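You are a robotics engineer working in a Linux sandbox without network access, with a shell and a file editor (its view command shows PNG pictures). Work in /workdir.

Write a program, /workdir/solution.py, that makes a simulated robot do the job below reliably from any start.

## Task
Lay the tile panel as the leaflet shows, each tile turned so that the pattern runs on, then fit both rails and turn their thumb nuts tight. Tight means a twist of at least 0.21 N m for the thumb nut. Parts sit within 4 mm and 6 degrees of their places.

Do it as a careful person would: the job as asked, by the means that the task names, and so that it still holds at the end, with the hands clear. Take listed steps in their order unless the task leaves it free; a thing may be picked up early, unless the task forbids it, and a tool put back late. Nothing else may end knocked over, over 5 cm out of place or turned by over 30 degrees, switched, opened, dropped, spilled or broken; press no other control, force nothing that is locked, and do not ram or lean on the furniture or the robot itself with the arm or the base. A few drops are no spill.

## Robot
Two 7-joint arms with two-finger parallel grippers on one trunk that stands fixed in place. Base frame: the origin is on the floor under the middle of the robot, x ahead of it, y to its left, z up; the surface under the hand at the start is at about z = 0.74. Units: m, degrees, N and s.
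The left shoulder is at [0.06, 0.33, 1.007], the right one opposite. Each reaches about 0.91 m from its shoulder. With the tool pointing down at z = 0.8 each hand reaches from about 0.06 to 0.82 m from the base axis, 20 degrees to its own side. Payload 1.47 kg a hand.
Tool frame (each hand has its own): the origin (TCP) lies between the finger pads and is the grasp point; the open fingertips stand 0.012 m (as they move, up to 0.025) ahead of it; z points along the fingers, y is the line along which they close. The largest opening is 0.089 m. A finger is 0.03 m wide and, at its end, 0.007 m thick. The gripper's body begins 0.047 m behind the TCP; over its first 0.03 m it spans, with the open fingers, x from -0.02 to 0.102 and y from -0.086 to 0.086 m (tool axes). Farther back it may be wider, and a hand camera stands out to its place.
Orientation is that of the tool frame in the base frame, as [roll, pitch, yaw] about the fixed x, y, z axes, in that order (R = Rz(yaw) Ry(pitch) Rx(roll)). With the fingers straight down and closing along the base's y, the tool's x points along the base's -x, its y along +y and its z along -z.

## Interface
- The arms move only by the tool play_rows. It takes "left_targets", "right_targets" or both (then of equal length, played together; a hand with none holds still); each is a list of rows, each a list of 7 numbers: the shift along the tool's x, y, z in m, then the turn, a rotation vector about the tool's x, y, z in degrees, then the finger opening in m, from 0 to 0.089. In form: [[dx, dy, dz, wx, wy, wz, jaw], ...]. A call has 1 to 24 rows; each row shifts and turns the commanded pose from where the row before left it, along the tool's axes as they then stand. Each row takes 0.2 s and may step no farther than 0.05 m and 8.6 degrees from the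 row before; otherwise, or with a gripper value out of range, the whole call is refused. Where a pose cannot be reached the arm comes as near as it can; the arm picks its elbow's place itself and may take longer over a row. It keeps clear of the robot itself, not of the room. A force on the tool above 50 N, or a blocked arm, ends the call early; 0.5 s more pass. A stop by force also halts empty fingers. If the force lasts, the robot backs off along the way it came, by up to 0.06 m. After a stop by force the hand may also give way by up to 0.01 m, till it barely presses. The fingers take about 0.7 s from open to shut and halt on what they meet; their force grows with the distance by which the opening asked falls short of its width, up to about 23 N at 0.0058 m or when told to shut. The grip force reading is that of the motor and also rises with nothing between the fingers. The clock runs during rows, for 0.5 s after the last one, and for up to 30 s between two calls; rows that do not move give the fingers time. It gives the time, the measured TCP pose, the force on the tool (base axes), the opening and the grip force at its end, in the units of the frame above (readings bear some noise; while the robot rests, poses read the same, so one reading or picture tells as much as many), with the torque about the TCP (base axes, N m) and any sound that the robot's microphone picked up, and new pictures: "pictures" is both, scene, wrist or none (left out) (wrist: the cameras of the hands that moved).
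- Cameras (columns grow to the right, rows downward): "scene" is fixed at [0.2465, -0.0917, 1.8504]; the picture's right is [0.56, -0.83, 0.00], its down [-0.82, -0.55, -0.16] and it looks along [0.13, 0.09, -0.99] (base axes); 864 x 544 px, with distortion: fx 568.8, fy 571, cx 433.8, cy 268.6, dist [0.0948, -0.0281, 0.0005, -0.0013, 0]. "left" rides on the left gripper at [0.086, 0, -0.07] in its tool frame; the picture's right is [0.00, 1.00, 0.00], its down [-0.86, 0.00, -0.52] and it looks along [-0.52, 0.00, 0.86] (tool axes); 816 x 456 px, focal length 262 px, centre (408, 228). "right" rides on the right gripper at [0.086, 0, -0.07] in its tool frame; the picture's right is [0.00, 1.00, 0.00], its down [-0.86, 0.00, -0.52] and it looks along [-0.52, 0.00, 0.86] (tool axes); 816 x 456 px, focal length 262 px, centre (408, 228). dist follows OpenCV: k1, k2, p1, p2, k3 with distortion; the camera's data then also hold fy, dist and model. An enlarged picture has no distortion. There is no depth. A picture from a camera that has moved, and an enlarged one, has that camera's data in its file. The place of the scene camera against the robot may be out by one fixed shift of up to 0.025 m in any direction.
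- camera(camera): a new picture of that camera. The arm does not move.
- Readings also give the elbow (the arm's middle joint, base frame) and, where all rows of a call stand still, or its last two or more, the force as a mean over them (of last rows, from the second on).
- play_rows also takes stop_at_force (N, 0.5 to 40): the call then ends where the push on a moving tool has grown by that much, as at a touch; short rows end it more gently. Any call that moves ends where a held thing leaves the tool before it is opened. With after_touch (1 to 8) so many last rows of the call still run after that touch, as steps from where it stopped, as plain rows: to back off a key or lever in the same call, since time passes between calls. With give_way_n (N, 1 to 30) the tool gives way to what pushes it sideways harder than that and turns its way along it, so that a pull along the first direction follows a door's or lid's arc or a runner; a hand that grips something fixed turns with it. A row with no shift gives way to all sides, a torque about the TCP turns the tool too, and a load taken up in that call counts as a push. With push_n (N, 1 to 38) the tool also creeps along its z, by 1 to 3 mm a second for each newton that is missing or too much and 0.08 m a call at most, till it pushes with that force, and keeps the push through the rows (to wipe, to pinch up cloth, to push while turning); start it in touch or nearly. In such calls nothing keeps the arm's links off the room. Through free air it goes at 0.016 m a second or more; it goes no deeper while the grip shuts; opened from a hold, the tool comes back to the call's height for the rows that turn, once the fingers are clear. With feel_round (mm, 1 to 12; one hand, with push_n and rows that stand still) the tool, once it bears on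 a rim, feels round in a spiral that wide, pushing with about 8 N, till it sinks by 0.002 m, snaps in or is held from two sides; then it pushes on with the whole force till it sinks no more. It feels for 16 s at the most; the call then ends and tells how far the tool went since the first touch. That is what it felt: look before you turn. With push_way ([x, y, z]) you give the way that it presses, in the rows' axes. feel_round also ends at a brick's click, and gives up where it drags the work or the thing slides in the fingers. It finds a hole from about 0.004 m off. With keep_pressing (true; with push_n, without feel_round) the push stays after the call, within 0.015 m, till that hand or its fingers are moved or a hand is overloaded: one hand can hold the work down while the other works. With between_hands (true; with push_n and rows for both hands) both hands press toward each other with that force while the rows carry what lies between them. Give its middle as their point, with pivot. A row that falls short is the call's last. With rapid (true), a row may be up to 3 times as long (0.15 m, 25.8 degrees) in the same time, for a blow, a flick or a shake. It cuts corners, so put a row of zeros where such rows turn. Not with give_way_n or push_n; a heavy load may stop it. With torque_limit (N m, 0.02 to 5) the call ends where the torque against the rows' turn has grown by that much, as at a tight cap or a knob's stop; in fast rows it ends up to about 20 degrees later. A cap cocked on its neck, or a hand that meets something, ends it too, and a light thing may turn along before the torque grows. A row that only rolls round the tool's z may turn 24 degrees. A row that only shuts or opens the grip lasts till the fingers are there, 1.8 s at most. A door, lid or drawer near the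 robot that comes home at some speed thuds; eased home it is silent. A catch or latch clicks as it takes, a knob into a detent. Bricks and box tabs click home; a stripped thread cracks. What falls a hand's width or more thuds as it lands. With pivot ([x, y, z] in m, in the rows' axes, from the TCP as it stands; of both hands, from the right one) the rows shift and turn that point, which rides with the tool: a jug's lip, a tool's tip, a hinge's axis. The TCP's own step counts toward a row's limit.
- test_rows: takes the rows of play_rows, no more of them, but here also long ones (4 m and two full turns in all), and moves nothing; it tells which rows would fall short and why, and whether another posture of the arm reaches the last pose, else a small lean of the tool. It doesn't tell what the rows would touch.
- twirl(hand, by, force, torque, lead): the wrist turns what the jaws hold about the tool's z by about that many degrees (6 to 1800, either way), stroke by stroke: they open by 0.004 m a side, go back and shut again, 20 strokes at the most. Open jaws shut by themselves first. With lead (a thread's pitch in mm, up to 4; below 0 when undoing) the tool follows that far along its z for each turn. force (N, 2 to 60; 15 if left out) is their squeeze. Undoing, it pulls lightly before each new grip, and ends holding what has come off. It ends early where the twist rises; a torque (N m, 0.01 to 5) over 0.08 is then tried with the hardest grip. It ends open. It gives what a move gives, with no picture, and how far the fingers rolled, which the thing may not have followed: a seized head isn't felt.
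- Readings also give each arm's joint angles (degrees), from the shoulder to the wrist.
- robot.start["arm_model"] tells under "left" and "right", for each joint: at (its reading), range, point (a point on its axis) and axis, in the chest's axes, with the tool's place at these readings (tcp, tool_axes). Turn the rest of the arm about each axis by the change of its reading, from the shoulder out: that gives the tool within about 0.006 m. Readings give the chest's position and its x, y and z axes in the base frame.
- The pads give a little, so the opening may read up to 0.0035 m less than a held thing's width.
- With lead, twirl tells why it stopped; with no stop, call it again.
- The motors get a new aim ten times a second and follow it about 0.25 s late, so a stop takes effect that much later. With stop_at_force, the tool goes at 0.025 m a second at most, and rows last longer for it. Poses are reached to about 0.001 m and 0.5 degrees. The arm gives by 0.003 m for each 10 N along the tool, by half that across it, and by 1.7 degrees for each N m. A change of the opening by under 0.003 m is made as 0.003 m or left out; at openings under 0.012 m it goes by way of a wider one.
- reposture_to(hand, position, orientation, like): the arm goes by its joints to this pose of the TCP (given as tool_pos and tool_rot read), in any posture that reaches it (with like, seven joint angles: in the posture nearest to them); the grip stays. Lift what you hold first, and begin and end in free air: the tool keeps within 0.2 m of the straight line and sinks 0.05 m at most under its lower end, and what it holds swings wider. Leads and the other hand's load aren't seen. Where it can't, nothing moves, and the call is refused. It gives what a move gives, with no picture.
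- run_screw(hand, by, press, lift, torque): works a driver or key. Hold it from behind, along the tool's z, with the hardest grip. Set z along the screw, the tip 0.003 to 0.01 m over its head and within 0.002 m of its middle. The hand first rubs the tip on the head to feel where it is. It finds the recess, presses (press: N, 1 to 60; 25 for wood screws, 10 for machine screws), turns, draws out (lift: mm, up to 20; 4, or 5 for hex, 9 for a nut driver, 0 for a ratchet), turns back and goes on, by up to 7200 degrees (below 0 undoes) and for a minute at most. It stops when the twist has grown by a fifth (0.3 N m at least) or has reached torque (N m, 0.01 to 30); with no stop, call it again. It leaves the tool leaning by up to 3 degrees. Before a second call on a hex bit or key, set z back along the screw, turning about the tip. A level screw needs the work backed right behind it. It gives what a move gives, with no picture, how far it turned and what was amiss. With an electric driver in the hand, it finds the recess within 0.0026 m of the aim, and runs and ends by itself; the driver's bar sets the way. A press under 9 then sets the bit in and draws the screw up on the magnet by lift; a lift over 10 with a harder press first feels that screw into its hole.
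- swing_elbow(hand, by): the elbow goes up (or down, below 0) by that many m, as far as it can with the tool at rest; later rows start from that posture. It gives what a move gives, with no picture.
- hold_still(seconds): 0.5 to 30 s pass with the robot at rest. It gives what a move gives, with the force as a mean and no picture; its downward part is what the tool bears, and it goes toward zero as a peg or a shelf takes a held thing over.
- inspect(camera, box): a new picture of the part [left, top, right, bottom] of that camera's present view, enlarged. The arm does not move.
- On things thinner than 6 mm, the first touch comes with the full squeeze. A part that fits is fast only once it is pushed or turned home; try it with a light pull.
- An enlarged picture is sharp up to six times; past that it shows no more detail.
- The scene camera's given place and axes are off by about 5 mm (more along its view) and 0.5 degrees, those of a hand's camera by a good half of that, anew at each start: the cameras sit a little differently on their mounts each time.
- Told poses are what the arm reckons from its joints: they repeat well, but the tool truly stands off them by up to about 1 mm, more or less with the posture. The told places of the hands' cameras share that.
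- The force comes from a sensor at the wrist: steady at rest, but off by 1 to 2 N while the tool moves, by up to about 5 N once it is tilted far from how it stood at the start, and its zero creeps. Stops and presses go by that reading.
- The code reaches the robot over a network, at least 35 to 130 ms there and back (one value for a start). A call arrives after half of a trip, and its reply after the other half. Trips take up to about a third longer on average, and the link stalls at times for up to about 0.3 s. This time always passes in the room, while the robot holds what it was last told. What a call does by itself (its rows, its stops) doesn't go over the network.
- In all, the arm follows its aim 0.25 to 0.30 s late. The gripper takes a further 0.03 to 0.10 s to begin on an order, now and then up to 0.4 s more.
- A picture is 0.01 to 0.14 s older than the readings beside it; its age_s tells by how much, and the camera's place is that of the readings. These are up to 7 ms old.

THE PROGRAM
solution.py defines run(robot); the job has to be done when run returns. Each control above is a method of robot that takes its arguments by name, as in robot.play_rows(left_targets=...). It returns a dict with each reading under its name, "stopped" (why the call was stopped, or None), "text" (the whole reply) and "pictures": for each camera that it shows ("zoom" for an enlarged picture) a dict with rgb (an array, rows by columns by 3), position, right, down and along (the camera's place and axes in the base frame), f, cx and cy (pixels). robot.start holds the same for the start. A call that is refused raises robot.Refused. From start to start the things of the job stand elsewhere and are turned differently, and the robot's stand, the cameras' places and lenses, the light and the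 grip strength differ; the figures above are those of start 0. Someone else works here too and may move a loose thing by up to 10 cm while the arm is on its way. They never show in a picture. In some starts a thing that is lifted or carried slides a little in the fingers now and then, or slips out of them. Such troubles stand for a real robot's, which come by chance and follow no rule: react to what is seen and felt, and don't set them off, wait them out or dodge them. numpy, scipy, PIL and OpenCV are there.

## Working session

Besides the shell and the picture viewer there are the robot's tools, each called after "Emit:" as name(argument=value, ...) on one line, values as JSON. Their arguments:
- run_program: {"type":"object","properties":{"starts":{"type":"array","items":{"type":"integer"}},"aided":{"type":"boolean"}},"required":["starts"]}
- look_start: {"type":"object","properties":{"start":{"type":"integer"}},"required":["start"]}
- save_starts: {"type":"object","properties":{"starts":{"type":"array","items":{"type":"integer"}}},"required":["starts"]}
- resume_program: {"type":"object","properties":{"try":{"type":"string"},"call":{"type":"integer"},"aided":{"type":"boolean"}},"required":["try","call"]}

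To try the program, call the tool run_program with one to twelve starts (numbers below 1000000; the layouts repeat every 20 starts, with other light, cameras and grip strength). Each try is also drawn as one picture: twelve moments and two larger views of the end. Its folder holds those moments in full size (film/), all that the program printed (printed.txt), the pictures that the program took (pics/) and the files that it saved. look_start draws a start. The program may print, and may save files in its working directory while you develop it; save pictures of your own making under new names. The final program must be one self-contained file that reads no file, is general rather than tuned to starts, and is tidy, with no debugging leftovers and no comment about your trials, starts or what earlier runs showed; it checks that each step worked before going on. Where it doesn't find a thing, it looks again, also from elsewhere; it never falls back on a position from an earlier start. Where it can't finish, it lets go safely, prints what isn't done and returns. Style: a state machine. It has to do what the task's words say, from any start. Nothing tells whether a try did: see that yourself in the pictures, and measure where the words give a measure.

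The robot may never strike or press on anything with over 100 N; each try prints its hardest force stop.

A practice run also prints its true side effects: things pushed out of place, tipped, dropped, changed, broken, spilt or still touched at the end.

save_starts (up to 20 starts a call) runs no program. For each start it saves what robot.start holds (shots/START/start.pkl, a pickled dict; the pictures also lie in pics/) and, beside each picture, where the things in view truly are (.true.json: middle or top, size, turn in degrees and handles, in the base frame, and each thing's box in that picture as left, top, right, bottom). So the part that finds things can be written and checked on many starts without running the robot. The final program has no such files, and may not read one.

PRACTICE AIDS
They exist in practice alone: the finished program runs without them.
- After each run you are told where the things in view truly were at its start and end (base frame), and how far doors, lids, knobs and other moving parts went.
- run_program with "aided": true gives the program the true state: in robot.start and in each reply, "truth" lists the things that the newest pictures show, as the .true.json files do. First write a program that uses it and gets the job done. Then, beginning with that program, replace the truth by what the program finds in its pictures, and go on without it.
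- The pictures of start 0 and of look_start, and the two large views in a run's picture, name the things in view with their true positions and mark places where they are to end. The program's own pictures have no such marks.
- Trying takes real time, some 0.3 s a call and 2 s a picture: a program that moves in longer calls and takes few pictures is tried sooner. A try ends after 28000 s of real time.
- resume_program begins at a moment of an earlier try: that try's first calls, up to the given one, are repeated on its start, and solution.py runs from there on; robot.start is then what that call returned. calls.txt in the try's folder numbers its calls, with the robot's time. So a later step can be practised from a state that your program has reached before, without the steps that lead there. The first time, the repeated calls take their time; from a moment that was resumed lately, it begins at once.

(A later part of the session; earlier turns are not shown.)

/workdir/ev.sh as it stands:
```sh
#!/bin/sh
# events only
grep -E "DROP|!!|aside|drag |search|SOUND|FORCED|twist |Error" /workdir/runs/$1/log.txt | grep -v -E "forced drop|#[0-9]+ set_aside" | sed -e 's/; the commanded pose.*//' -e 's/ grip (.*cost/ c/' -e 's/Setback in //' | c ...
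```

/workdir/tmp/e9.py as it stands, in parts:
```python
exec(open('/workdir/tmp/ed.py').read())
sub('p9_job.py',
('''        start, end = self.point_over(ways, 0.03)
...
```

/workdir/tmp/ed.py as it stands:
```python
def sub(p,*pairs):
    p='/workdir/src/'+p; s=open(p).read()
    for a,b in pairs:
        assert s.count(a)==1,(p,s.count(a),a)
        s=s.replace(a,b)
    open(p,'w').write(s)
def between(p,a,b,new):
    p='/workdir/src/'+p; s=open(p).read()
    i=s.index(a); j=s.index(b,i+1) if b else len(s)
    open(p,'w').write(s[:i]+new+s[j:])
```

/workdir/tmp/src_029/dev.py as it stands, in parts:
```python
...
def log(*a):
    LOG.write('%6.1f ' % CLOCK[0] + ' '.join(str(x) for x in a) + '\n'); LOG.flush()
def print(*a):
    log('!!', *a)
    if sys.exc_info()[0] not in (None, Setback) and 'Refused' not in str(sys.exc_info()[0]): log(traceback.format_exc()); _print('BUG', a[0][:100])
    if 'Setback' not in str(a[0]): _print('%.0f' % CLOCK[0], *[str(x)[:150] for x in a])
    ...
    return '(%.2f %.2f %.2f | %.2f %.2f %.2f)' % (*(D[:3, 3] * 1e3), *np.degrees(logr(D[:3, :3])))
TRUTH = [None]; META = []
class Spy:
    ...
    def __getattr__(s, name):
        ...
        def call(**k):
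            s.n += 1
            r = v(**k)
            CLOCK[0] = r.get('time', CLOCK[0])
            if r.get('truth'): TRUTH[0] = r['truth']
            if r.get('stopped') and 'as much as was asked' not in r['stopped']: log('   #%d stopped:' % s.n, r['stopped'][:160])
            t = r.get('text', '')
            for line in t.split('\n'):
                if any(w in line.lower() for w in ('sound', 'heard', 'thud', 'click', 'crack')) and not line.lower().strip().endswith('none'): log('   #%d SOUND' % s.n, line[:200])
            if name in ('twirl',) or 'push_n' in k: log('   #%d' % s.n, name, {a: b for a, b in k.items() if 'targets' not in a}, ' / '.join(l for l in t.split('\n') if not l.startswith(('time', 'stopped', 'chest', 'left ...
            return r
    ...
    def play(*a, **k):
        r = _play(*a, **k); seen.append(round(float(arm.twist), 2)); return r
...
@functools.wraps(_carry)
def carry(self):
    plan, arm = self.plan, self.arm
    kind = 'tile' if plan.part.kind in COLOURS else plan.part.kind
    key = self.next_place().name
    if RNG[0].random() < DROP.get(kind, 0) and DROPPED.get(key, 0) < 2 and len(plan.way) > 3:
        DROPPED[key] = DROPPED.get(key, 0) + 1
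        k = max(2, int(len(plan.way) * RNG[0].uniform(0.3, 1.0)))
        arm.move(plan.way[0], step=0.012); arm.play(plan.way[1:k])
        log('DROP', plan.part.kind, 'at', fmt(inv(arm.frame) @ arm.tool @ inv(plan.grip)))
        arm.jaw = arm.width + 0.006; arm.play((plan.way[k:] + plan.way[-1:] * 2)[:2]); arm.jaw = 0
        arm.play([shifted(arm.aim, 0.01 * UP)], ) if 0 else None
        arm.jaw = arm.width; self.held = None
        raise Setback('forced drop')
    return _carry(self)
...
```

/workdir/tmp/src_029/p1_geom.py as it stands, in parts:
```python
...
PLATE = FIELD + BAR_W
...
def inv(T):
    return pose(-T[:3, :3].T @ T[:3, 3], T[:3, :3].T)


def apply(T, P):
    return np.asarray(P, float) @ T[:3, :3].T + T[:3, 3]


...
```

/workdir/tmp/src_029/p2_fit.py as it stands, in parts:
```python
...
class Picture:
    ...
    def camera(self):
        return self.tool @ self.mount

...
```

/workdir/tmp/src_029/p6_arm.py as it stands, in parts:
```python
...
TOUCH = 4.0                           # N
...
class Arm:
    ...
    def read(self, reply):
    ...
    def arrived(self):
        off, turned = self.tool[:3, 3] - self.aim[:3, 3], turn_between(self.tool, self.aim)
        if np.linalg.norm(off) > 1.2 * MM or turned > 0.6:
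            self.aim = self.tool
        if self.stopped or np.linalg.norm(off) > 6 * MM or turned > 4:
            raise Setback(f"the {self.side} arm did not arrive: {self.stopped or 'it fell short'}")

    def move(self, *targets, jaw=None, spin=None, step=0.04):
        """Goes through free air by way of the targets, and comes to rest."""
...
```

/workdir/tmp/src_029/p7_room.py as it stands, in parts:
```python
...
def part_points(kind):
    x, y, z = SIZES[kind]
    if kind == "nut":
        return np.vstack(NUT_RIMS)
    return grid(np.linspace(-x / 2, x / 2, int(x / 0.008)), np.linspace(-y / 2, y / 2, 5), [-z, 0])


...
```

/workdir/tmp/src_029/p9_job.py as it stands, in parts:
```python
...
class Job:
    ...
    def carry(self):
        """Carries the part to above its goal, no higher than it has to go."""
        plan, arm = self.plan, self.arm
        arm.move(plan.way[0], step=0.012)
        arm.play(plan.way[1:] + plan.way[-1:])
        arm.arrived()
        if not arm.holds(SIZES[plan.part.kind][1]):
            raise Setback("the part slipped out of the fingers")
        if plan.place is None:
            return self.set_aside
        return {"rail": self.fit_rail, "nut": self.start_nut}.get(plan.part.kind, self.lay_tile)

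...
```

View /workdir/tmp/a.png

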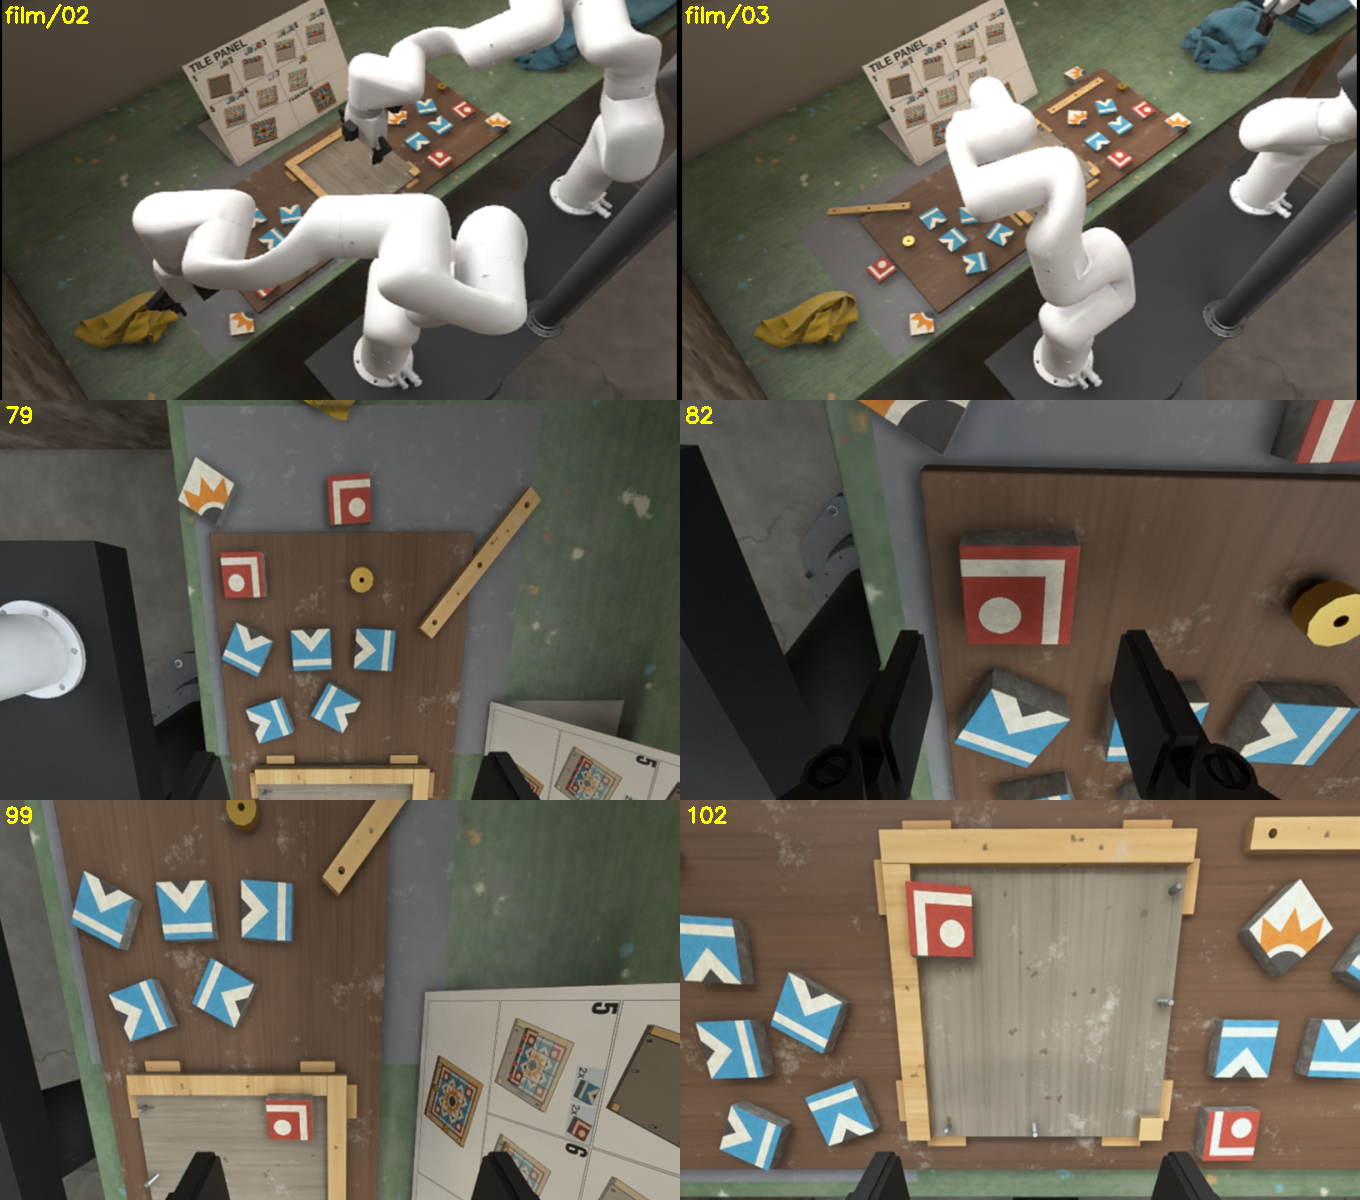

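```bash
cd /workdir && cat > solution.py <<'EOF'
def run(robot):
    print(robot.start["text"][:1500])
    robot.camera(camera="left"); robot.camera(camera="scene")
EOF
```

```text
(no output)
```

Emit:
resume_program(try="030_start132", call=88)

```text
start 132: the program ran to its end; ended at 134 s after 2 calls; force stops 1, the hardest at 50 N; side effects: pn tile is still touched; picture: runs/031_start132/film.png
truly, at the start (base frame, m): little red tile middle [0.356, 0.421, 0.76], turned -89.0 degrees; little blue tile middle [0.438, 0.333, 0.76], turned -178.0 degrees; little blue tile middle [0.378, 0.24, 0.76], turned -72.0 degrees; little red tile middle [0.356, -0.145, 0.76], turned 1.0 degrees; little blue tile middle [0.513, -0.254, 0.76], turned 61.0 degrees; little orange tile middle [0.345, -0.359, 0.76], turned 178.0 degrees; little orange tile middle [0.316, 0.511, 0.748], turned -31.0 degrees; little blue tile middle [0.438, -0.233, 0.76], turned 88.0 degrees; little blue tile middle [0.469, 0.257, 0.76], turned 60.0 degrees; little orange tile middle [0.669, -0.288, 0.754], turned -95.0 degrees; little orange tile middle [0.535, -0.165, 0.76], turned -135.0 degrees; little blue tile middle [0.52, 0.333, 0.76], turned -94.0 degrees; little red tile middle [0.487, 0.503, 0.748], turned 3.0 degrees; little blue tile middle [0.354, 0.333, 0.76], turned 153.0 degrees; little blue tile middle [0.438, -0.145, 0.76], turned -90.0 degrees; little red tile middle [0.438, -0.321, 0.76], turned -93.0 degrees
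truly, at the end (base frame, m): little red tile middle [0.531, 0.131, 0.777], turned -90.0 degrees; little blue tile middle [0.438, 0.333, 0.76], turned -178.0 degrees; little blue tile middle [0.378, 0.24, 0.76], turned -72.0 degrees; little red tile middle [0.356, -0.145, 0.76], turned 1.0 degrees; little blue tile middle [0.513, -0.254, 0.76], turned 61.0 degrees; little orange tile middle [0.345, -0.359, 0.76], turned 178.0 degrees; little orange tile middle [0.316, 0.511, 0.748], turned -31.0 degrees; little blue tile middle [0.438, -0.233, 0.76], turned 88.0 degrees; little blue tile middle [0.469, 0.257, 0.76], turned 60.0 degrees; little orange tile middle [0.669, -0.288, 0.754], turned -95.0 degrees; little orange tile middle [0.535, -0.165, 0.76], turned -135.0 degrees; little blue tile middle [0.52, 0.333, 0.76], turned -94.0 degrees; little red tile middle [0.487, 0.503, 0.748], turned 3.0 degrees; little blue tile middle [0.354, 0.333, 0.76], turned 153.0 degrees; little blue tile middle [0.438, -0.145, 0.76], turned -90.0 degrees; little red tile middle [0.438, -0.321, 0.76], turned -93.0 degrees
time: 134.2
left_tool_pos: [0.5316, 0.1332, 0.8116]
left_tool_rot: [179.8, 0.2, 89.7]
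left_wrist_force: [-0.3, 0.2, 0.5]
left_torque: [-0.02, -0.05, 0.0]
left_grip_width: 0.0504
left_grasp_force: 0.0
left_joint angles: [5.6, 21.0, 17.7, 118.5, -9.3, 41.5, 118.9]
left_elbow: [0.2089, 0.2989, 1.263]
right_tool_pos: [0.3001, -0.5502, 1.04]
right_tool_rot: [-180.0, 0.1, -0.2]
right_wrist_force: [0.7, 0.2, -0.4]
right_torque: [-0.03, 0.11, 0.0]
right_grip_width: 0.0888
right_grasp_force: 0.0
right_joint angles: [-43.1, -30.1, 0.4, 132.8, 0.1, 77.3, -42.5]
right_elbow: [-0.014, -0.2601, 1.287]
left joints allow a turn about the tool's z of: [330.0, -60.0]
chest position: [-0.0001, 0.0, 1.0071]
chest axes: [[1.0, 0.0, 0.0], [0.0, 1.0, 0.0], [0.0, 0.0, 1.0]]
stops so far: 1, the hardest at 50 N
stopped in row 16 (left hand): the force on the tool passed its limit at 50 N (the readings are from after the stop); the commanded pose is now the measured one
```

```bash
cd /workdir && cp tmp/solution_029.py solution.py; ls -t runs | head -2; ls runs/$(ls -t runs | head -1)/* | head -30
```

```text
031_start132
030_start135
runs/031_start132/calls.txt
runs/031_start132/film.png
runs/031_start132/printed.txt
runs/031_start132/solution.py

runs/031_start132/film:
00_0s.png
01_14s.png
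02_27s.png
03_39s.png
04_53s.png
05_67s.png
06_74s.png
07_87s.png
08_97s.png
09_112s.png
10_129s.png
11_134s.png

runs/031_start132/pics:
109_left.json
109_left.png
110_scene.json
110_scene.png
```

```bash
cd /workdir && python - <<'EOF'
import cv2,numpy as np
a=cv2.imread('runs/031_start132/pics/109_left.png'); b=cv2.imread('runs/031_start132/pics/110_scene.png')
b=cv2.resize(b,(int(b.shape[1]*456/b.shape[0]),456))
cv2.imwrite('tmp/a.png',np.hstack([a,b]))
EOF
```

```text
(no output)
```

View /workdir/tmp/a.png

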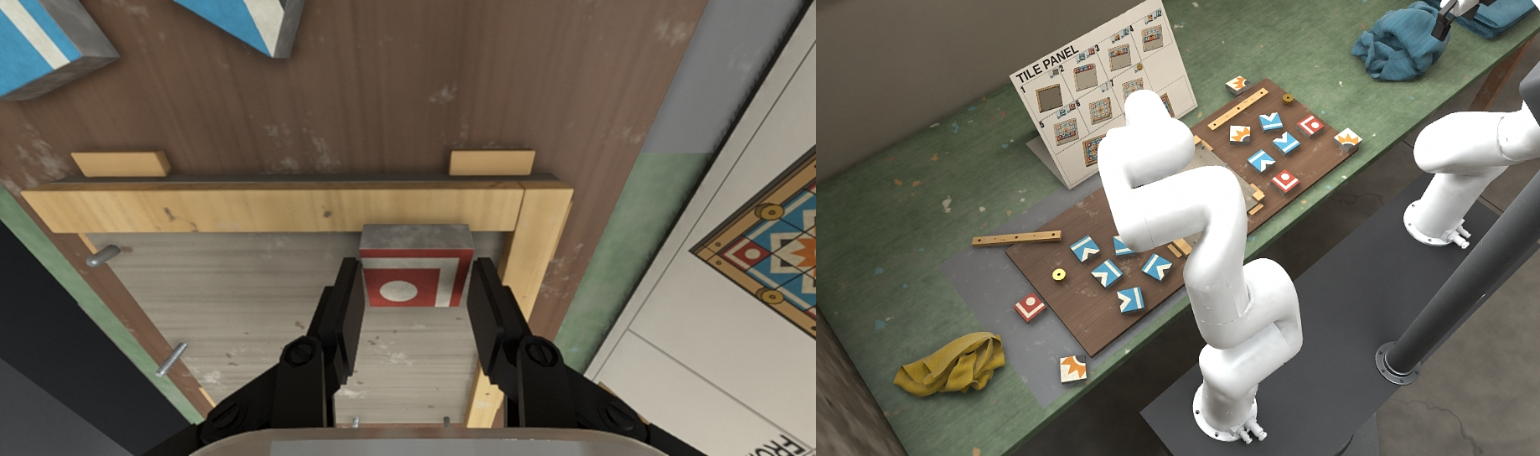

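```bash
cd /workdir && cat > seq.sh <<'EOF'
#!/bin/sh
awk '{c=substr($4,1,1); if($4=="reposture_to")c="R"; if($4=="inspect")c="I"; if($4=="test_rows")c="T"; if($4=="twirl")c="W"; if(c=="T")printf "\n%s@%d ",$1,$2; if(NF>4)c=c "(" $5 ")"; printf "%s",c}' runs/$1/calls.txt | grep -v -E "^[0-9@]+ Tp{5,6}Ip{13,14}RpI(Rp)?RpI$"; echo
EOF
chmod +x seq.sh; for r in 030_start147 029_start123 029_start126 030_start133; do echo == $r; ./seq.sh $r; done
```

```text
== 030_start147
RpRpIRpIRpIRpIRpIRpIpRpIpRpIpRppppRpcRpRpIRpIRpIRpIRpIRpIpRpIpRpIpRppppRpIRpRpIRpI
327@508 TpppppIpppppppppppppRpIRpRpIppRpIRpIRpI
474@747 TpppppIpppppppppppppRpIpRpIpRpIpRpIRpI
512@805 TpppppppppppRpIRpIRpRpI
561@884 TpppppIpppppppppppppRpIRpRpIpppppRpIRpI
600@943 TpppppppRpIRpI
614@962 TpppppIpppppppppppppRpIRpRpIpRpIpRpI
650@1014 TpppppIppWWWpppppppppppppppppppppppRpRpIpRpIpRpI
698@1227 TpppppIppWWWppppppppppppRpIRp

== 029_start123
RpRpIRpIRpIRpIRpIRpIpRpIpRpIpRppppRpcRpRpIRpIRpIRpIRpIRpIpRpIpRpIpRppppRpIRpRpIRpI
541@818 TpppppIpppppppppppppRpIRpIpRpIpRpRpIpRpIpRpI
585@879 TpppppIpppWWWppppppppppppppppppppppppRpRpI
627@1090 TppRpIRpIpRpIpRpI
644@1120 TppppppppppRpIRpIRpIRpIpRpIpRpI
675@1167 TpppppIppWWWpppppppppppppRpIRp

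== 029_start126
RpRpIRpIRpIRpIRpIRpIpRpIpRpIpRppppRpcRpRpIRpIRpIRpIRpIRpIpRpIpRpIpRppppRpIRpRpIRpI
111@166 TppppppppRpIRpIRpI
129@193 TpppppIpppppppppppppRpIRpRpIppRpIRpIRpI
225@349 TpppppppRpIRpI
267@415 TpppppIppppppppppp
285@440 TpppppRpIRpIRpI
570@882 TpppppIpppppppppppppRpIRppppppRpIRpI
634@974 TpppppIppppppppppppppRpIRpRpIpRpIpRpI
671@1043 TpppppIpppWWWpppppppppppppppppppRpRpIpRpIpRpI
716@1256 TpppppIpppWWWppppppppppppRpIRp

== 030_start133
RpRpIRpIRpIRpIRpIRpIpRpIpRpIpRppppRpcRpRpIRpIRpIRpIRpIRpIpRpIpRpIpRppppRpIRpRpIRpI
83@126 TppppppppppRpIRpIRpIRpI
106@167 TpppppppppppRpIRpIRpI
127@203 TpppppIpppppppppppppRpIRpIppRpIRpIRpI
164@264 TpppppIpppp
175@280 TpppppRpIRpIRpIRpI
301@488 TpppppppRpIRpRpI
345@563 TppppppIpppppppppppppRpIRppppppRpIRpRpI
413@682 TpppppIppppppppppp
431@707 TpppppRpIRpIRpIRpI
449@740 TpppppIpppppppppppppRpIRppppppRpIRpRpI
541@885 TpppppIpppppppppppppRpIRppppppRpIRpI
658@1075 TpppppIpppppppppppppRpIRppppppRpIRpI
722@1177 TpppppIppppppppppppppRpIRpRpIpRpIpRpI
759@1237 TpppppIpppWWWpppppppppppppRpRpIpRpIpRpI
798@1465 TpppppIpppWWWpppppppppppppppppppppppRpIRp
```

```bash
cd /workdir && cat > tmp/e10.py <<'EOF'
exec(open('/workdir/tmp/ed.py').read())
between('p9_job.py', "    def carry(self):", "        arm.arrived()", '''    def carry(self):
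        """Carries the part to above its goal, low, and slowly once it nears the fixed frame."""
        plan, arm = self.plan, self.arm
        points = apply(inv(plan.grip), part_points(plan.part.kind))
        free = list(itertools.takewhile(
            lambda T: np.abs(apply(inv(arm.frame) @ T, points)[:, :2]).max(1).min() > PLATE + 0.015,
            plan.way[1:]))
        arm.move(plan.way[0], step=0.012)
        if arm.play(free) and arm.play(plan.way[1 + len(free):], stop_at_force=2 * TOUCH):
            arm.play(plan.way[-1:])
''')
sub('dev.py', ("            r = v(**k)\n", """            try: r = v(**k)
            except s.r.Refused as e:
                s.n -= 1; log('   REFUSED', name, {a: np.round(b, 3).tolist() if a != 'hand' else b for a, b in k.items() if 'targets' not in a}, str(e)[:200], 'from', LAST[0].get(k.get('hand', 'left') + '_joint angles'), LAST[0].get(k.get('hand', 'left') + '_tool_pos')); raise
            if 'left_tool_pos' in r: LAST[0] = r
"""), ("TRUTH = [None]; META", "LAST = [{}]; TRUTH = [None]; META"))
EOF
python tmp/e10.py && ./build.sh && awk 'length>100{print FILENAME": "FNR}' src/p*.py; sed -n '/def carry/,/def measure_grip/p' src/p9_job.py
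```

```text
2310 solution.py
    def carry(self):
        """Carries the part to above its goal, low, and slowly once it nears the fixed frame."""
        plan, arm = self.plan, self.arm
        points = apply(inv(plan.grip), part_points(plan.part.kind))
        free = list(itertools.takewhile(
            lambda T: np.abs(apply(inv(arm.frame) @ T, points)[:, :2]).max(1).min() > PLATE + 0.015,
            plan.way[1:]))
        arm.move(plan.way[0], step=0.012)
        if arm.play(free) and arm.play(plan.way[1 + len(free):], stop_at_force=2 * TOUCH):
            arm.play(plan.way[-1:])
        arm.arrived()
        if not arm.holds(SIZES[plan.part.kind][1]):
            raise Setback("the part slipped out of the fingers")
        if plan.place is None:
            return self.set_aside
        return {"rail": self.fit_rail, "nut": self.start_nut}.get(plan.part.kind, self.lay_tile)

    def measure_grip(self):
```

```bash
cd /workdir && sed -i 's/stop_at_force=2 \* TOUCH/stop_at_force=3 * TOUCH/' src/p9_job.py && ./build.sh
```

```text
2310 solution.py
```

Emit:
run_program(starts=[147,123,126,133,132,127,130,135], aided=true)

```text
start 147: the program ran to its end; ended at 1551 s after 774 calls; force stops 0; side effects: none; picture: runs/032_start147/film.png
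truly, at the start (base frame, m): little red tile middle [0.46, 0.222, 0.76], turned 157.0 degrees; little blue tile middle [0.388, 0.233, 0.76], turned -178.0 degrees; little red tile middle [0.256, -0.231, 0.758], turned -93.0 degrees; little blue tile middle [0.306, -0.333, 0.76], turned -92.0 degrees; little orange tile middle [0.335, -0.404, 0.76], turned 159.0 degrees; little orange tile middle [0.388, 0.145, 0.76], turned -92.0 degrees; little blue tile middle [0.388, -0.333, 0.76], turned 88.0 degrees; little blue tile middle [0.56, 0.155, 0.76], turned 90.0 degrees; little orange tile middle [0.47, -0.333, 0.76], turned 88.0 degrees; little orange tile middle [0.47, -0.245, 0.76], turned 178.0 degrees; little blue tile middle [0.553, 0.251, 0.76], turned 128.0 degrees; little red tile middle [0.306, 0.233, 0.76], turned 179.0 degrees; little blue tile middle [0.388, 0.321, 0.76], turned 88.0 degrees; little blue tile middle [0.385, -0.218, 0.76], turned 97.0 degrees; little red tile middle [0.42, -0.453, 0.76], turned -75.0 degrees; frame rail middle [0.572, -0.324, 0.757], turned 73.0 degrees
truly, at the end (base frame, m): little red tile middle [0.353, 0.027, 0.772], turned 0.0 degrees; little blue tile middle [0.403, 0.026, 0.772], turned 0.0 degrees; little blue tile middle [0.404, -0.125, 0.772], turned -180.0 degrees; little red tile middle [0.353, -0.124, 0.772], turned 90.0 degrees; little blue tile middle [0.454, -0.124, 0.772], turned -180.0 degrees; little orange tile middle [0.454, -0.024, 0.772], turned -90.0 degrees; little orange tile middle [0.404, -0.074, 0.772], turned 90.0 degrees; little blue tile middle [0.504, -0.023, 0.772], turned -91.0 degrees; little blue tile middle [0.353, -0.074, 0.772], turned 90.0 degrees; little orange tile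 middle [0.454, -0.074, 0.772], turned -180.0 degrees; little orange tile middle [0.404, -0.024, 0.772], turned 0.0 degrees; little blue tile middle [0.353, -0.023, 0.772], turned 90.0 degrees; little red tile middle [0.504, 0.027, 0.772], turned -90.0 degrees; little blue tile middle [0.454, 0.027, 0.772], turned 0.0 degrees; little blue tile middle [0.504, -0.074, 0.772], turned -90.0 degrees; little red tile middle [0.504, -0.124, 0.772], turned -180.0 degrees
1551 The panel is laid and fastened.

start 123: the program ran to its end; ended at 1540 s after 753 calls; force stops 0; side effects: none; picture: runs/032_start123/film.png
truly, at the start (base frame, m): little red tile middle [0.401, 0.391, 0.76], turned -109.0 degrees; little blue tile middle [0.401, 0.475, 0.76], turned -163.0 degrees; little blue tile middle [0.323, 0.278, 0.76], turned -168.0 degrees; little red tile middle [0.308, -0.107, 0.76], turned 13.0 degrees; little blue tile middle [0.272, -0.222, 0.76], turned 177.0 degrees; little orange tile middle [0.299, -0.334, 0.756], turned 15.0 degrees; little orange tile middle [0.448, 0.296, 0.76], turned -132.0 degrees; little blue tile middle [0.388, -0.183, 0.76], turned 88.0 degrees; little blue tile middle [0.539, 0.292, 0.76], turned 171.0 degrees; little orange tile middle [0.395, -0.328, 0.758], turned -159.0 degrees; little orange tile middle [0.47, -0.095, 0.76], turned 178.0 degrees; little blue tile middle [0.513, 0.558, 0.748], turned 150.0 degrees; little red tile middle [0.306, 0.383, 0.76], turned 179.0 degrees; little blue tile middle [0.341, 0.554, 0.754], turned -33.0 degrees; little blue tile middle [0.388, -0.095, 0.76], turned -90.0 degrees; little red tile middle [0.621, -0.21, 0.754], turned 76.0 degrees
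truly, at the end (base frame, m): little red tile middle [0.504, 0.024, 0.772], turned 179.0 degrees; little blue tile middle [0.504, 0.075, 0.772], turned -90.0 degrees; little blue tile middle [0.504, 0.126, 0.772], turned -90.0 degrees; little red tile middle [0.352, 0.176, 0.772], turned 0.0 degrees; little blue tile middle [0.353, 0.076, 0.772], turned 90.0 degrees; little orange tile middle [0.454, 0.075, 0.772], turned -180.0 degrees; little orange tile middle [0.453, 0.126, 0.772], turned -90.0 degrees; little blue tile middle [0.453, 0.025, 0.772], turned 180.0 degrees; little blue tile middle [0.403, 0.176, 0.772], turned 0.0 degrees; little orange tile middle [0.403, 0.075, 0.772], turned 90.0 degrees; little orange tile middle [0.403, 0.126, 0.772], turned 0.0 degrees; little blue tile middle [0.353, 0.126, 0.772], turned 90.0 degrees; little red tile middle [0.503, 0.176, 0.772], turned -90.0 degrees; little blue tile middle [0.453, 0.176, 0.772], turned 0.0 degrees; little blue tile middle [0.403, 0.025, 0.772], turned 180.0 degrees; little red tile middle [0.352, 0.024, 0.772], turned 90.0 degrees
1540 The panel is laid and fastened.

start 126: the program ran to its end; ended at 1467 s after 731 calls; force stops 0; side effects: none; picture: runs/032_start126/film.png
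truly, at the start (base frame, m): little red tile middle [0.335, 0.414, 0.76], turned -43.0 degrees; little blue tile middle [0.409, 0.459, 0.748], turned -2.0 degrees; little blue tile middle [0.34, 0.177, 0.76], turned 87.0 degrees; little red tile middle [0.346, -0.219, 0.76], turned 43.0 degrees; little blue tile middle [0.334, -0.305, 0.76], turned 155.0 degrees; little orange tile middle [0.324, -0.382, 0.76], turned -8.0 degrees; little orange tile middle [0.438, 0.195, 0.76], turned -92.0 degrees; little blue tile middle [0.438, -0.283, 0.76], turned 88.0 degrees; little blue tile middle [0.554, 0.191, 0.76], turned 87.0 degrees; little orange tile middle [0.523, -0.325, 0.76], turned -37.0 degrees; little orange tile middle [0.539, -0.228, 0.76], turned -159.0 degrees; little blue tile middle [0.53, 0.312, 0.76], turned 1.0 degrees; little red tile middle [0.33, 0.327, 0.76], turned -103.0 degrees; little blue tile middle [0.516, 0.451, 0.748], turned -10.0 degrees; little blue tile middle [0.438, -0.195, 0.76], turned -90.0 degrees; little red tile middle [0.439, -0.427, 0.758], turned 71.0 degrees
truly, at the end (base frame, m): little red tile middle [0.403, 0.076, 0.772], turned 0.0 degrees; little blue tile middle [0.504, 0.076, 0.772], turned 0.0 degrees; little blue tile middle [0.554, -0.024, 0.772], turned -90.0 degrees; little red tile middle [0.554, -0.075, 0.772], turned 180.0 degrees; little blue tile middle [0.554, 0.026, 0.772], turned -90.0 degrees; little orange tile middle [0.504, 0.026, 0.772], turned -90.0 degrees; little orange tile middle [0.454, 0.026, 0.772], turned 0.0 degrees; little blue tile middle [0.503, -0.075, 0.772], turned 180.0 degrees; little blue tile middle [0.403, -0.025, 0.772], turned 90.0 degrees; little orange tile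 middle [0.504, -0.024, 0.772], turned 180.0 degrees; little orange tile middle [0.454, -0.024, 0.772], turned 90.0 degrees; little blue tile middle [0.454, 0.076, 0.772], turned 0.0 degrees; little red tile middle [0.554, 0.076, 0.772], turned -90.0 degrees; little blue tile middle [0.403, 0.025, 0.772], turned 90.0 degrees; little blue tile middle [0.453, -0.075, 0.772], turned 180.0 degrees; little red tile middle [0.403, -0.075, 0.772], turned 90.0 degrees
1467 The panel is laid and fastened.

start 133: the program ran to its end; ended at 1703 s after 812 calls; force stops 0; side effects: none; picture: runs/032_start133/film.png
truly, at the start (base frame, m): little red tile middle [0.306, 0.421, 0.76], turned -89.0 degrees; little blue tile middle [0.459, 0.474, 0.759], turned 102.0 degrees; little blue tile middle [0.315, 0.257, 0.76], turned -163.0 degrees; little red tile middle [0.282, -0.155, 0.76], turned -160.0 degrees; little blue tile middle [0.306, -0.233, 0.76], turned -92.0 degrees; little orange tile middle [0.266, -0.364, 0.76], turned -46.0 degrees; little orange tile middle [0.615, 0.373, 0.755], turned 81.0 degrees; little blue tile middle [0.388, -0.233, 0.76], turned 88.0 degrees; little blue tile middle [0.494, 0.247, 0.76], turned -5.0 degrees; little orange tile middle [0.615, -0.252, 0.755], turned 13.0 degrees; little orange tile middle [0.445, -0.141, 0.76], turned -145.0 degrees; little blue tile middle [0.486, 0.356, 0.76], turned -146.0 degrees; little red tile middle [0.313, 0.346, 0.76], turned 95.0 degrees; little blue tile middle [0.359, 0.499, 0.754], turned 42.0 degrees; little blue tile middle [0.257, -0.07, 0.758], turned 179.0 degrees; little red tile middle [0.461, -0.263, 0.76], turned -77.0 degrees
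truly, at the end (base frame, m): little red tile middle [0.505, 0.127, 0.772], turned -90.0 degrees; little blue tile middle [0.454, 0.127, 0.772], turned 0.0 degrees; little blue tile middle [0.504, 0.077, 0.772], turned -90.0 degrees; little red tile middle [0.504, -0.024, 0.772], turned 180.0 degrees; little blue tile middle [0.504, 0.027, 0.772], turned -90.0 degrees; little orange tile middle [0.404, 0.026, 0.772], turned 90.0 degrees; little orange tile middle [0.454, 0.026, 0.772], turned -180.0 degrees; little blue tile middle [0.454, -0.024, 0.772], turned -180.0 degrees; little blue tile middle [0.354, 0.026, 0.772], turned 90.0 degrees; little orange tile middle [0.404, 0.076, 0.772], turned 0.0 degrees; little orange tile middle [0.454, 0.076, 0.772], turned -90.0 degrees; little blue tile middle [0.354, 0.077, 0.772], turned 90.0 degrees; little red tile middle [0.354, 0.127, 0.772], turned 0.0 degrees; little blue tile middle [0.404, -0.025, 0.772], turned -180.0 degrees; little blue tile middle [0.404, 0.126, 0.772], turned 0.0 degrees; little red tile middle [0.354, -0.024, 0.772], turned 90.0 degrees
1703 The panel is laid and fastened.

start 132: the program ran to its end; ended at 1544 s after 736 calls; force stops 0; side effects: none; picture: runs/032_start132/film.png
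truly, at the start (base frame, m): little red tile middle [0.356, 0.421, 0.76], turned -89.0 degrees; little blue tile middle [0.438, 0.333, 0.76], turned -178.0 degrees; little blue tile middle [0.378, 0.24, 0.76], turned -72.0 degrees; little red tile middle [0.356, -0.145, 0.76], turned 1.0 degrees; little blue tile middle [0.513, -0.254, 0.76], turned 61.0 degrees; little orange tile middle [0.345, -0.359, 0.76], turned 178.0 degrees; little orange tile middle [0.316, 0.511, 0.748], turned -31.0 degrees; little blue tile middle [0.438, -0.233, 0.76], turned 88.0 degrees; little blue tile middle [0.469, 0.257, 0.76], turned 60.0 degrees; little orange tile middle [0.669, -0.288, 0.754], turned -95.0 degrees; little orange tile middle [0.535, -0.165, 0.76], turned -135.0 degrees; little blue tile middle [0.52, 0.333, 0.76], turned -94.0 degrees; little red tile middle [0.487, 0.503, 0.748], turned 3.0 degrees; little blue tile middle [0.354, 0.333, 0.76], turned 153.0 degrees; little blue tile middle [0.438, -0.145, 0.76], turned -90.0 degrees; little red tile middle [0.438, -0.321, 0.76], turned -93.0 degrees
truly, at the end (base frame, m): little red tile middle [0.554, 0.126, 0.772], turned -90.0 degrees; little blue tile middle [0.503, 0.127, 0.772], turned 0.0 degrees; little blue tile middle [0.554, 0.026, 0.772], turned -90.0 degrees; little red tile middle [0.553, -0.025, 0.772], turned 180.0 degrees; little blue tile middle [0.402, 0.026, 0.772], turned 90.0 degrees; little orange tile middle [0.503, 0.027, 0.772], turned 180.0 degrees; little orange tile middle [0.504, 0.077, 0.772], turned -90.0 degrees; little blue tile middle [0.503, -0.025, 0.772], turned 180.0 degrees; little blue tile middle [0.453, 0.126, 0.772], turned 0.0 degrees; little orange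 tile middle [0.453, 0.026, 0.772], turned 90.0 degrees; little orange tile middle [0.453, 0.076, 0.772], turned 0.0 degrees; little blue tile middle [0.402, 0.077, 0.772], turned 90.0 degrees; little red tile middle [0.402, -0.024, 0.772], turned 90.0 degrees; little blue tile middle [0.554, 0.076, 0.772], turned -90.0 degrees; little blue tile middle [0.453, -0.025, 0.772], turned 180.0 degrees; little red tile middle [0.403, 0.127, 0.772], turned 0.0 degrees
1544 The panel is laid and fastened.

start 127: the program ran to its end; ended at 1743 s after 831 calls; force stops 0; side effects: none; picture: runs/032_start127/film.png
truly, at the start (base frame, m): little red tile middle [0.46, 0.222, 0.76], turned 157.0 degrees; little blue tile middle [0.388, 0.233, 0.76], turned -178.0 degrees; little blue tile middle [0.252, 0.135, 0.757], turned -75.0 degrees; little red tile middle [0.256, -0.231, 0.758], turned -93.0 degrees; little blue tile middle [0.306, -0.333, 0.76], turned -92.0 degrees; little orange tile middle [0.335, -0.404, 0.76], turned 159.0 degrees; little orange tile middle [0.388, 0.145, 0.76], turned -92.0 degrees; little blue tile middle [0.388, -0.333, 0.76], turned 88.0 degrees; little blue tile middle [0.56, 0.155, 0.76], turned 90.0 degrees; little orange tile middle [0.47, -0.333, 0.76], turned 88.0 degrees; little orange tile middle [0.47, -0.245, 0.76], turned 178.0 degrees; little blue tile middle [0.553, 0.251, 0.76], turned 128.0 degrees; little red tile middle [0.306, 0.233, 0.76], turned 179.0 degrees; little blue tile middle [0.388, 0.321, 0.76], turned 88.0 degrees; little blue tile middle [0.385, -0.218, 0.76], turned 97.0 degrees; little red tile middle [0.42, -0.453, 0.76], turned -75.0 degrees
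truly, at the end (base frame, m): little red tile middle [0.353, 0.027, 0.772], turned 0.0 degrees; little blue tile middle [0.403, 0.027, 0.772], turned 0.0 degrees; little blue tile middle [0.403, -0.125, 0.772], turned 180.0 degrees; little red tile middle [0.353, -0.125, 0.772], turned 90.0 degrees; little blue tile middle [0.453, -0.125, 0.772], turned 180.0 degrees; little orange tile middle [0.454, -0.023, 0.772], turned -90.0 degrees; little orange tile middle [0.403, -0.074, 0.772], turned 90.0 degrees; little blue tile middle [0.504, -0.023, 0.772], turned -90.0 degrees; little blue tile middle [0.353, -0.074, 0.772], turned 90.0 degrees; little orange tile middle [0.453, -0.074, 0.772], turned 180.0 degrees; little orange tile middle [0.403, -0.024, 0.772], turned 0.0 degrees; little blue tile middle [0.353, -0.023, 0.772], turned 90.0 degrees; little red tile middle [0.504, 0.027, 0.772], turned -90.0 degrees; little blue tile middle [0.454, 0.027, 0.772], turned 0.0 degrees; little blue tile middle [0.504, -0.074, 0.772], turned -90.0 degrees; little red tile middle [0.503, -0.125, 0.772], turned 180.0 degrees
1743 The panel is laid and fastened.

start 130: the program ran to its end; ended at 1515 s after 741 calls; force stops 0; side effects: none; picture: runs/032_start130/film.png
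truly, at the start (base frame, m): little red tile middle [0.371, 0.357, 0.76], turned 55.0 degrees; little blue tile middle [0.485, 0.202, 0.76], turned -92.0 degrees; little blue tile middle [0.406, 0.145, 0.76], turned -3.0 degrees; little red tile middle [0.411, -0.214, 0.76], turned 0.0 degrees; little blue tile middle [0.408, -0.346, 0.76], turned 69.0 degrees; little orange tile middle [0.406, -0.421, 0.76], turned -91.0 degrees; little orange tile middle [0.562, 0.133, 0.76], turned 13.0 degrees; little blue tile middle [0.438, -0.49, 0.755], turned 86.0 degrees; little blue tile middle [0.666, 0.141, 0.76], turned -46.0 degrees; little orange tile middle [0.57, -0.333, 0.76], turned 88.0 degrees; little orange tile middle [0.553, -0.215, 0.76], turned -2.0 degrees; little blue tile middle [0.64, 0.39, 0.756], turned -45.0 degrees; little red tile middle [0.484, 0.404, 0.748], turned 101.0 degrees; little blue tile middle [0.379, 0.235, 0.76], turned -158.0 degrees; little blue tile middle [0.488, -0.245, 0.76], turned -90.0 degrees; little red tile middle [0.573, -0.417, 0.76], turned 30.0 degrees
truly, at the end (base frame, m): little red tile middle [0.454, 0.027, 0.772], turned 0.0 degrees; little blue tile middle [0.504, -0.125, 0.772], turned 180.0 degrees; little blue tile middle [0.504, 0.027, 0.772], turned 0.0 degrees; little red tile middle [0.605, 0.027, 0.772], turned -90.0 degrees; little blue tile middle [0.604, -0.023, 0.772], turned -90.0 degrees; little orange tile middle [0.554, -0.023, 0.772], turned -90.0 degrees; little orange tile middle [0.503, -0.074, 0.772], turned 90.0 degrees; little blue tile middle [0.605, -0.073, 0.772], turned -90.0 degrees; little blue tile middle [0.453, -0.074, 0.772], turned 90.0 degrees; little orange tile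 middle [0.504, -0.024, 0.772], turned 0.0 degrees; little orange tile middle [0.554, -0.074, 0.772], turned 180.0 degrees; little blue tile middle [0.453, -0.024, 0.772], turned 90.0 degrees; little red tile middle [0.453, -0.125, 0.772], turned 90.0 degrees; little blue tile middle [0.554, 0.027, 0.772], turned 0.0 degrees; little blue tile middle [0.554, -0.124, 0.772], turned 180.0 degrees; little red tile middle [0.604, -0.125, 0.772], turned 180.0 degrees
1515 The panel is laid and fastened.

start 135: the program ran to its end; ended at 1643 s after 795 calls; force stops 0; side effects: none; picture: runs/032_start135/film.png
truly, at the start (base frame, m): little red tile middle [0.409, 0.287, 0.759], turned 41.0 degrees; little blue tile middle [0.583, 0.204, 0.76], turned 48.0 degrees; little blue tile middle [0.403, 0.102, 0.757], turned 176.0 degrees; little red tile middle [0.537, -0.286, 0.76], turned 52.0 degrees; little blue tile middle [0.598, -0.381, 0.76], turned 148.0 degrees; little orange tile middle [0.759, -0.406, 0.755], turned -96.0 degrees; little orange tile middle [0.491, 0.101, 0.76], turned -102.0 degrees; little blue tile middle [0.428, -0.5, 0.76], turned -105.0 degrees; little blue tile middle [0.593, 0.362, 0.748], turned -27.0 degrees; little orange tile middle [0.675, -0.537, 0.756], turned 49.0 degrees; little orange tile middle [0.633, -0.291, 0.76], turned 151.0 degrees; little blue tile middle [0.62, 0.113, 0.76], turned 30.0 degrees; little red tile middle [0.456, 0.183, 0.76], turned 179.0 degrees; little blue tile middle [0.494, 0.331, 0.757], turned -142.0 degrees; little blue tile middle [0.455, -0.374, 0.76], turned 105.0 degrees; little red tile middle [0.538, -0.471, 0.76], turned -93.0 degrees
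truly, at the end (base frame, m): little red tile middle [0.653, -0.023, 0.772], turned -90.0 degrees; little blue tile middle [0.503, -0.073, 0.772], turned 90.0 degrees; little blue tile middle [0.604, -0.174, 0.772], turned -180.0 degrees; little red tile middle [0.654, -0.175, 0.772], turned 180.0 degrees; little blue tile middle [0.603, -0.023, 0.772], turned 0.0 degrees; little orange tile middle [0.553, -0.124, 0.772], turned 90.0 degrees; little orange tile middle [0.604, -0.123, 0.772], turned -180.0 degrees; little blue tile middle [0.654, -0.123, 0.772], turned -90.0 degrees; little blue tile middle [0.554, -0.175, 0.772], turned 180.0 degrees; little orange tile middle [0.553, -0.074, 0.772], turned 0.0 degrees; little orange tile middle [0.603, -0.073, 0.772], turned -90.0 degrees; little blue tile middle [0.503, -0.124, 0.772], turned 90.0 degrees; little red tile middle [0.502, -0.023, 0.772], turned 0.0 degrees; little blue tile middle [0.553, -0.023, 0.772], turned 0.0 degrees; little blue tile middle [0.654, -0.073, 0.772], turned -90.0 degrees; little red tile middle [0.503, -0.175, 0.772], turned 90.0 degrees
1644 The panel is laid and fastened.
```

```bash
cd /workdir; for s in 147 123 126 133 132 127 130 135; do echo == $s; ./ev.sh 032_start$s 150 | grep -v twist; grep REFUSED runs/032_start$s/log.txt | cut -c1-420; done
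```

```text
== 147
 852.7 !! approach: it found no way there; nothing moved
 858.5 !! approach: it found no way there; nothing moved
 864.4 !! approach: it found no way there; nothing moved
 870.6 plan left red (252.2 -230.9 763.8 y-3.0 t24.2) -> aside (388.3 150.2 767.4 y180.0 t0.0) c 24.1 gap None
1030.5 plan left rail (466.4 389.2 749.4 y-1.8 t0.0) -> drag (472.5 399.6 749.4 y-1.8 t0.0) c 36.7 gap None
1040.6 #622 drag left
1066.8 !! carry: the left arm did not arrive: stopped in row 10 (left hand): the held thing left the tool
1550.9 !! The panel is laid and fastened.
 852.7    REFUSED reposture_to {'hand': 'left', 'position': [0.228, -0.217, 0.9], 'like': [77.858, 14.076, -0.028, 116.819, -34.661, 36.518, 8.153], 'orientation': [-155.405, -9.784, -97.728]} it found no way there; nothing moved from [50.0, -4.6, 5.3, 124.3, -16.0, 52.0, 64.5] [0.3654, -0.0403, 0.9727]
 858.5    REFUSED reposture_to {'hand': 'left', 'position': [0.255, -0.232, 0.9], 'like': [71.12, 28.175, -0.002, 89.838, -0.701, 62.977, -111.351], 'orientation': [178.85, 0.219, 177.233]} it found no way there; nothing moved from [49.7, -4.6, 5.6, 124.3, -16.0, 52.0, 64.4] [0.3656, -0.0401, 0.9726]
 864.4    REFUSED reposture_to {'hand': 'left', 'position': [0.228, -0.217, 0.9], 'like': [77.858, 14.076, -0.028, 116.819, -34.661, 36.518, 8.153], 'orientation': [-155.405, -9.784, -97.728]} it found no way there; nothing moved from [49.4, -4.6, 5.9, 124.4, -15.9, 51.9, 64.4] [0.3665, -0.0398, 0.9722]
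== 123
 698.8 !! grasp: the fingers shut at 0.0 mm
1239.3 plan left nut (238.6 519.0 752.3 y178.1 t89.2) -> aside (387.2 383.3 771.8 y90.0 t14.2) c 22.2 gap None
1251.1 plan left nut (239.3 518.8 752.5 y179.3 t89.6) -> aside (387.2 383.4 771.9 y90.0 t14.6) c 28.4 gap None
1256.5 !! approach: it found no way there; nothing moved
1275.5 plan left nut (238.7 519.1 752.5 y178.2 t89.8) -> aside (387.2 383.4 771.9 y90.0 t14.8) c 29.9 gap None
1540.0 !! The panel is laid and fastened.
1256.5    REFUSED reposture_to {'hand': 'left', 'position': [0.197, 0.519, 0.9], 'like': [-100.377, -49.261, -0.054, 176.489, 51.318, 74.237, -125.705], 'orientation': [180.0, -50.0, -0.674]} it found no way there; nothing moved from [-113.6, -48.4, 13.0, 174.6, 57.1, 82.4, -132.3] [0.1973, 0.5202, 0.9002]
== 126
 981.1 !! carry: the left arm did not arrive: stopped in row 2 (left hand): the held thing left the tool
1467.1 !! The panel is laid and fastened.
== 133
 120.2 plan left blue (253.5 -71.3 765.7 y-90.3 t25.4) -> aside (408.1 270.4 767.2 y0.0 t0.0) c 8.0 gap None
 171.7 plan left blue (459.8 479.4 763.3 y-169.1 t24.6) -> aside (388.0 390.3 767.2 y0.0 t0.0) c 7.7 gap None
 227.0 !! carry: the left arm did not arrive: stopped in row 7 (left hand): the held thing left the tool
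1030.1 !! carry: the right arm did not arrive: stopped in row 4 (right hand): the held thing left the tool
1463.3 !! carry: the left arm did not arrive: stopped in row 3 (left hand): the held thing left the tool
1702.9 !! The panel is laid and fastened.
== 132
 431.0 !! carry: the right arm did not arrive: stopped in row 4 (right hand): the held thing left the tool
 830.0 !! carry: the left arm did not arrive: stopped in row 9 (left hand): the held thing left the tool
1049.5 plan left rail (653.5 432.5 749.9 y52.5 t0.0) -> drag (677.5 432.5 749.9 y52.5 t0.0) c 41.0 gap None
1543.6 !! The panel is laid and fastened.
== 127
 890.7 !! carry: the left arm did not arrive: stopped in row 2 (left hand): the held thing left the tool
 955.4 !! approach: it found no way there; nothing moved
 961.8 !! approach: it found no way there; nothing moved
 967.9 !! approach: it found no way there; nothing moved
 974.2 plan left red (252.1 -229.6 762.4 y-3.2 t24.0) -> aside (388.0 150.9 766.9 y180.0 t0.0) c 24.1 gap None
1143.5 plan left rail (466.3 390.4 748.9 y-1.6 t0.0) -> drag (466.3 402.4 748.9 y-1.6 t0.0) c 36.6 gap None
1155.7 #652 drag left
1742.9 !! The panel is laid and fastened.
 955.4    REFUSED reposture_to {'hand': 'left', 'position': [0.228, -0.215, 0.9], 'like': [77.641, 13.751, -0.028, 117.321, -34.385, 36.065, 7.737], 'orientation': [-155.635, -9.921, -97.869]} it found no way there; nothing moved from [46.7, -4.7, 8.6, 124.5, -16.0, 52.0, 64.5] [0.3655, -0.0389, 0.9722]
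 961.8    REFUSED reposture_to {'hand': 'left', 'position': [0.255, -0.231, 0.9], 'like': [70.945, 27.877, -0.001, 90.319, -0.412, 62.771, -111.828], 'orientation': [178.966, -0.019, 177.053]} it found no way there; nothing moved from [46.5, -4.8, 8.8, 124.5, -15.9, 52.0, 64.5] [0.3657, -0.0387, 0.9723]
 967.9    REFUSED reposture_to {'hand': 'left', 'position': [0.228, -0.215, 0.9], 'like': [77.641, 13.751, -0.028, 117.321, -34.385, 36.065, 7.737], 'orientation': [-155.635, -9.921, -97.869]} it found no way there; nothing moved from [46.2, -4.7, 9.1, 124.5, -15.9, 52.0, 64.5] [0.3651, -0.0391, 0.972]
== 130
 220.5 plan right orange (554.2 -215.3 768.0 y87.9 t0.0) -> aside (469.2 -330.1 768.0 y0.0 t0.0) c 10.1 gap None
1515.3 !! The panel is laid and fastened.
== 135
1041.2 plan left nut (696.4 368.4 758.8 y0.0 t0.0) -> aside (537.7 100.7 770.3 y0.0 t0.0) c 13.4 gap None
1063.8 plan right nut (553.4 -539.6 756.4 y-91.0 t54.5) -> aside (539.8 -379.8 771.0 y1.3 t4.5) c 14.2 gap None
1319.7 plan left nut (694.7 370.2 739.8 y132.2 t179.5) -> aside (547.6 180.7 764.6 y-120.1 t105.5) c 70.9 gap None
1395.4 plan left nut (534.7 184.8 768.5 y-0.4 t55.1) -> aside (539.5 180.7 771.4 y0.6 t10.1) c 14.0 gap None
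1643.5 !! The panel is laid and fastened.
```

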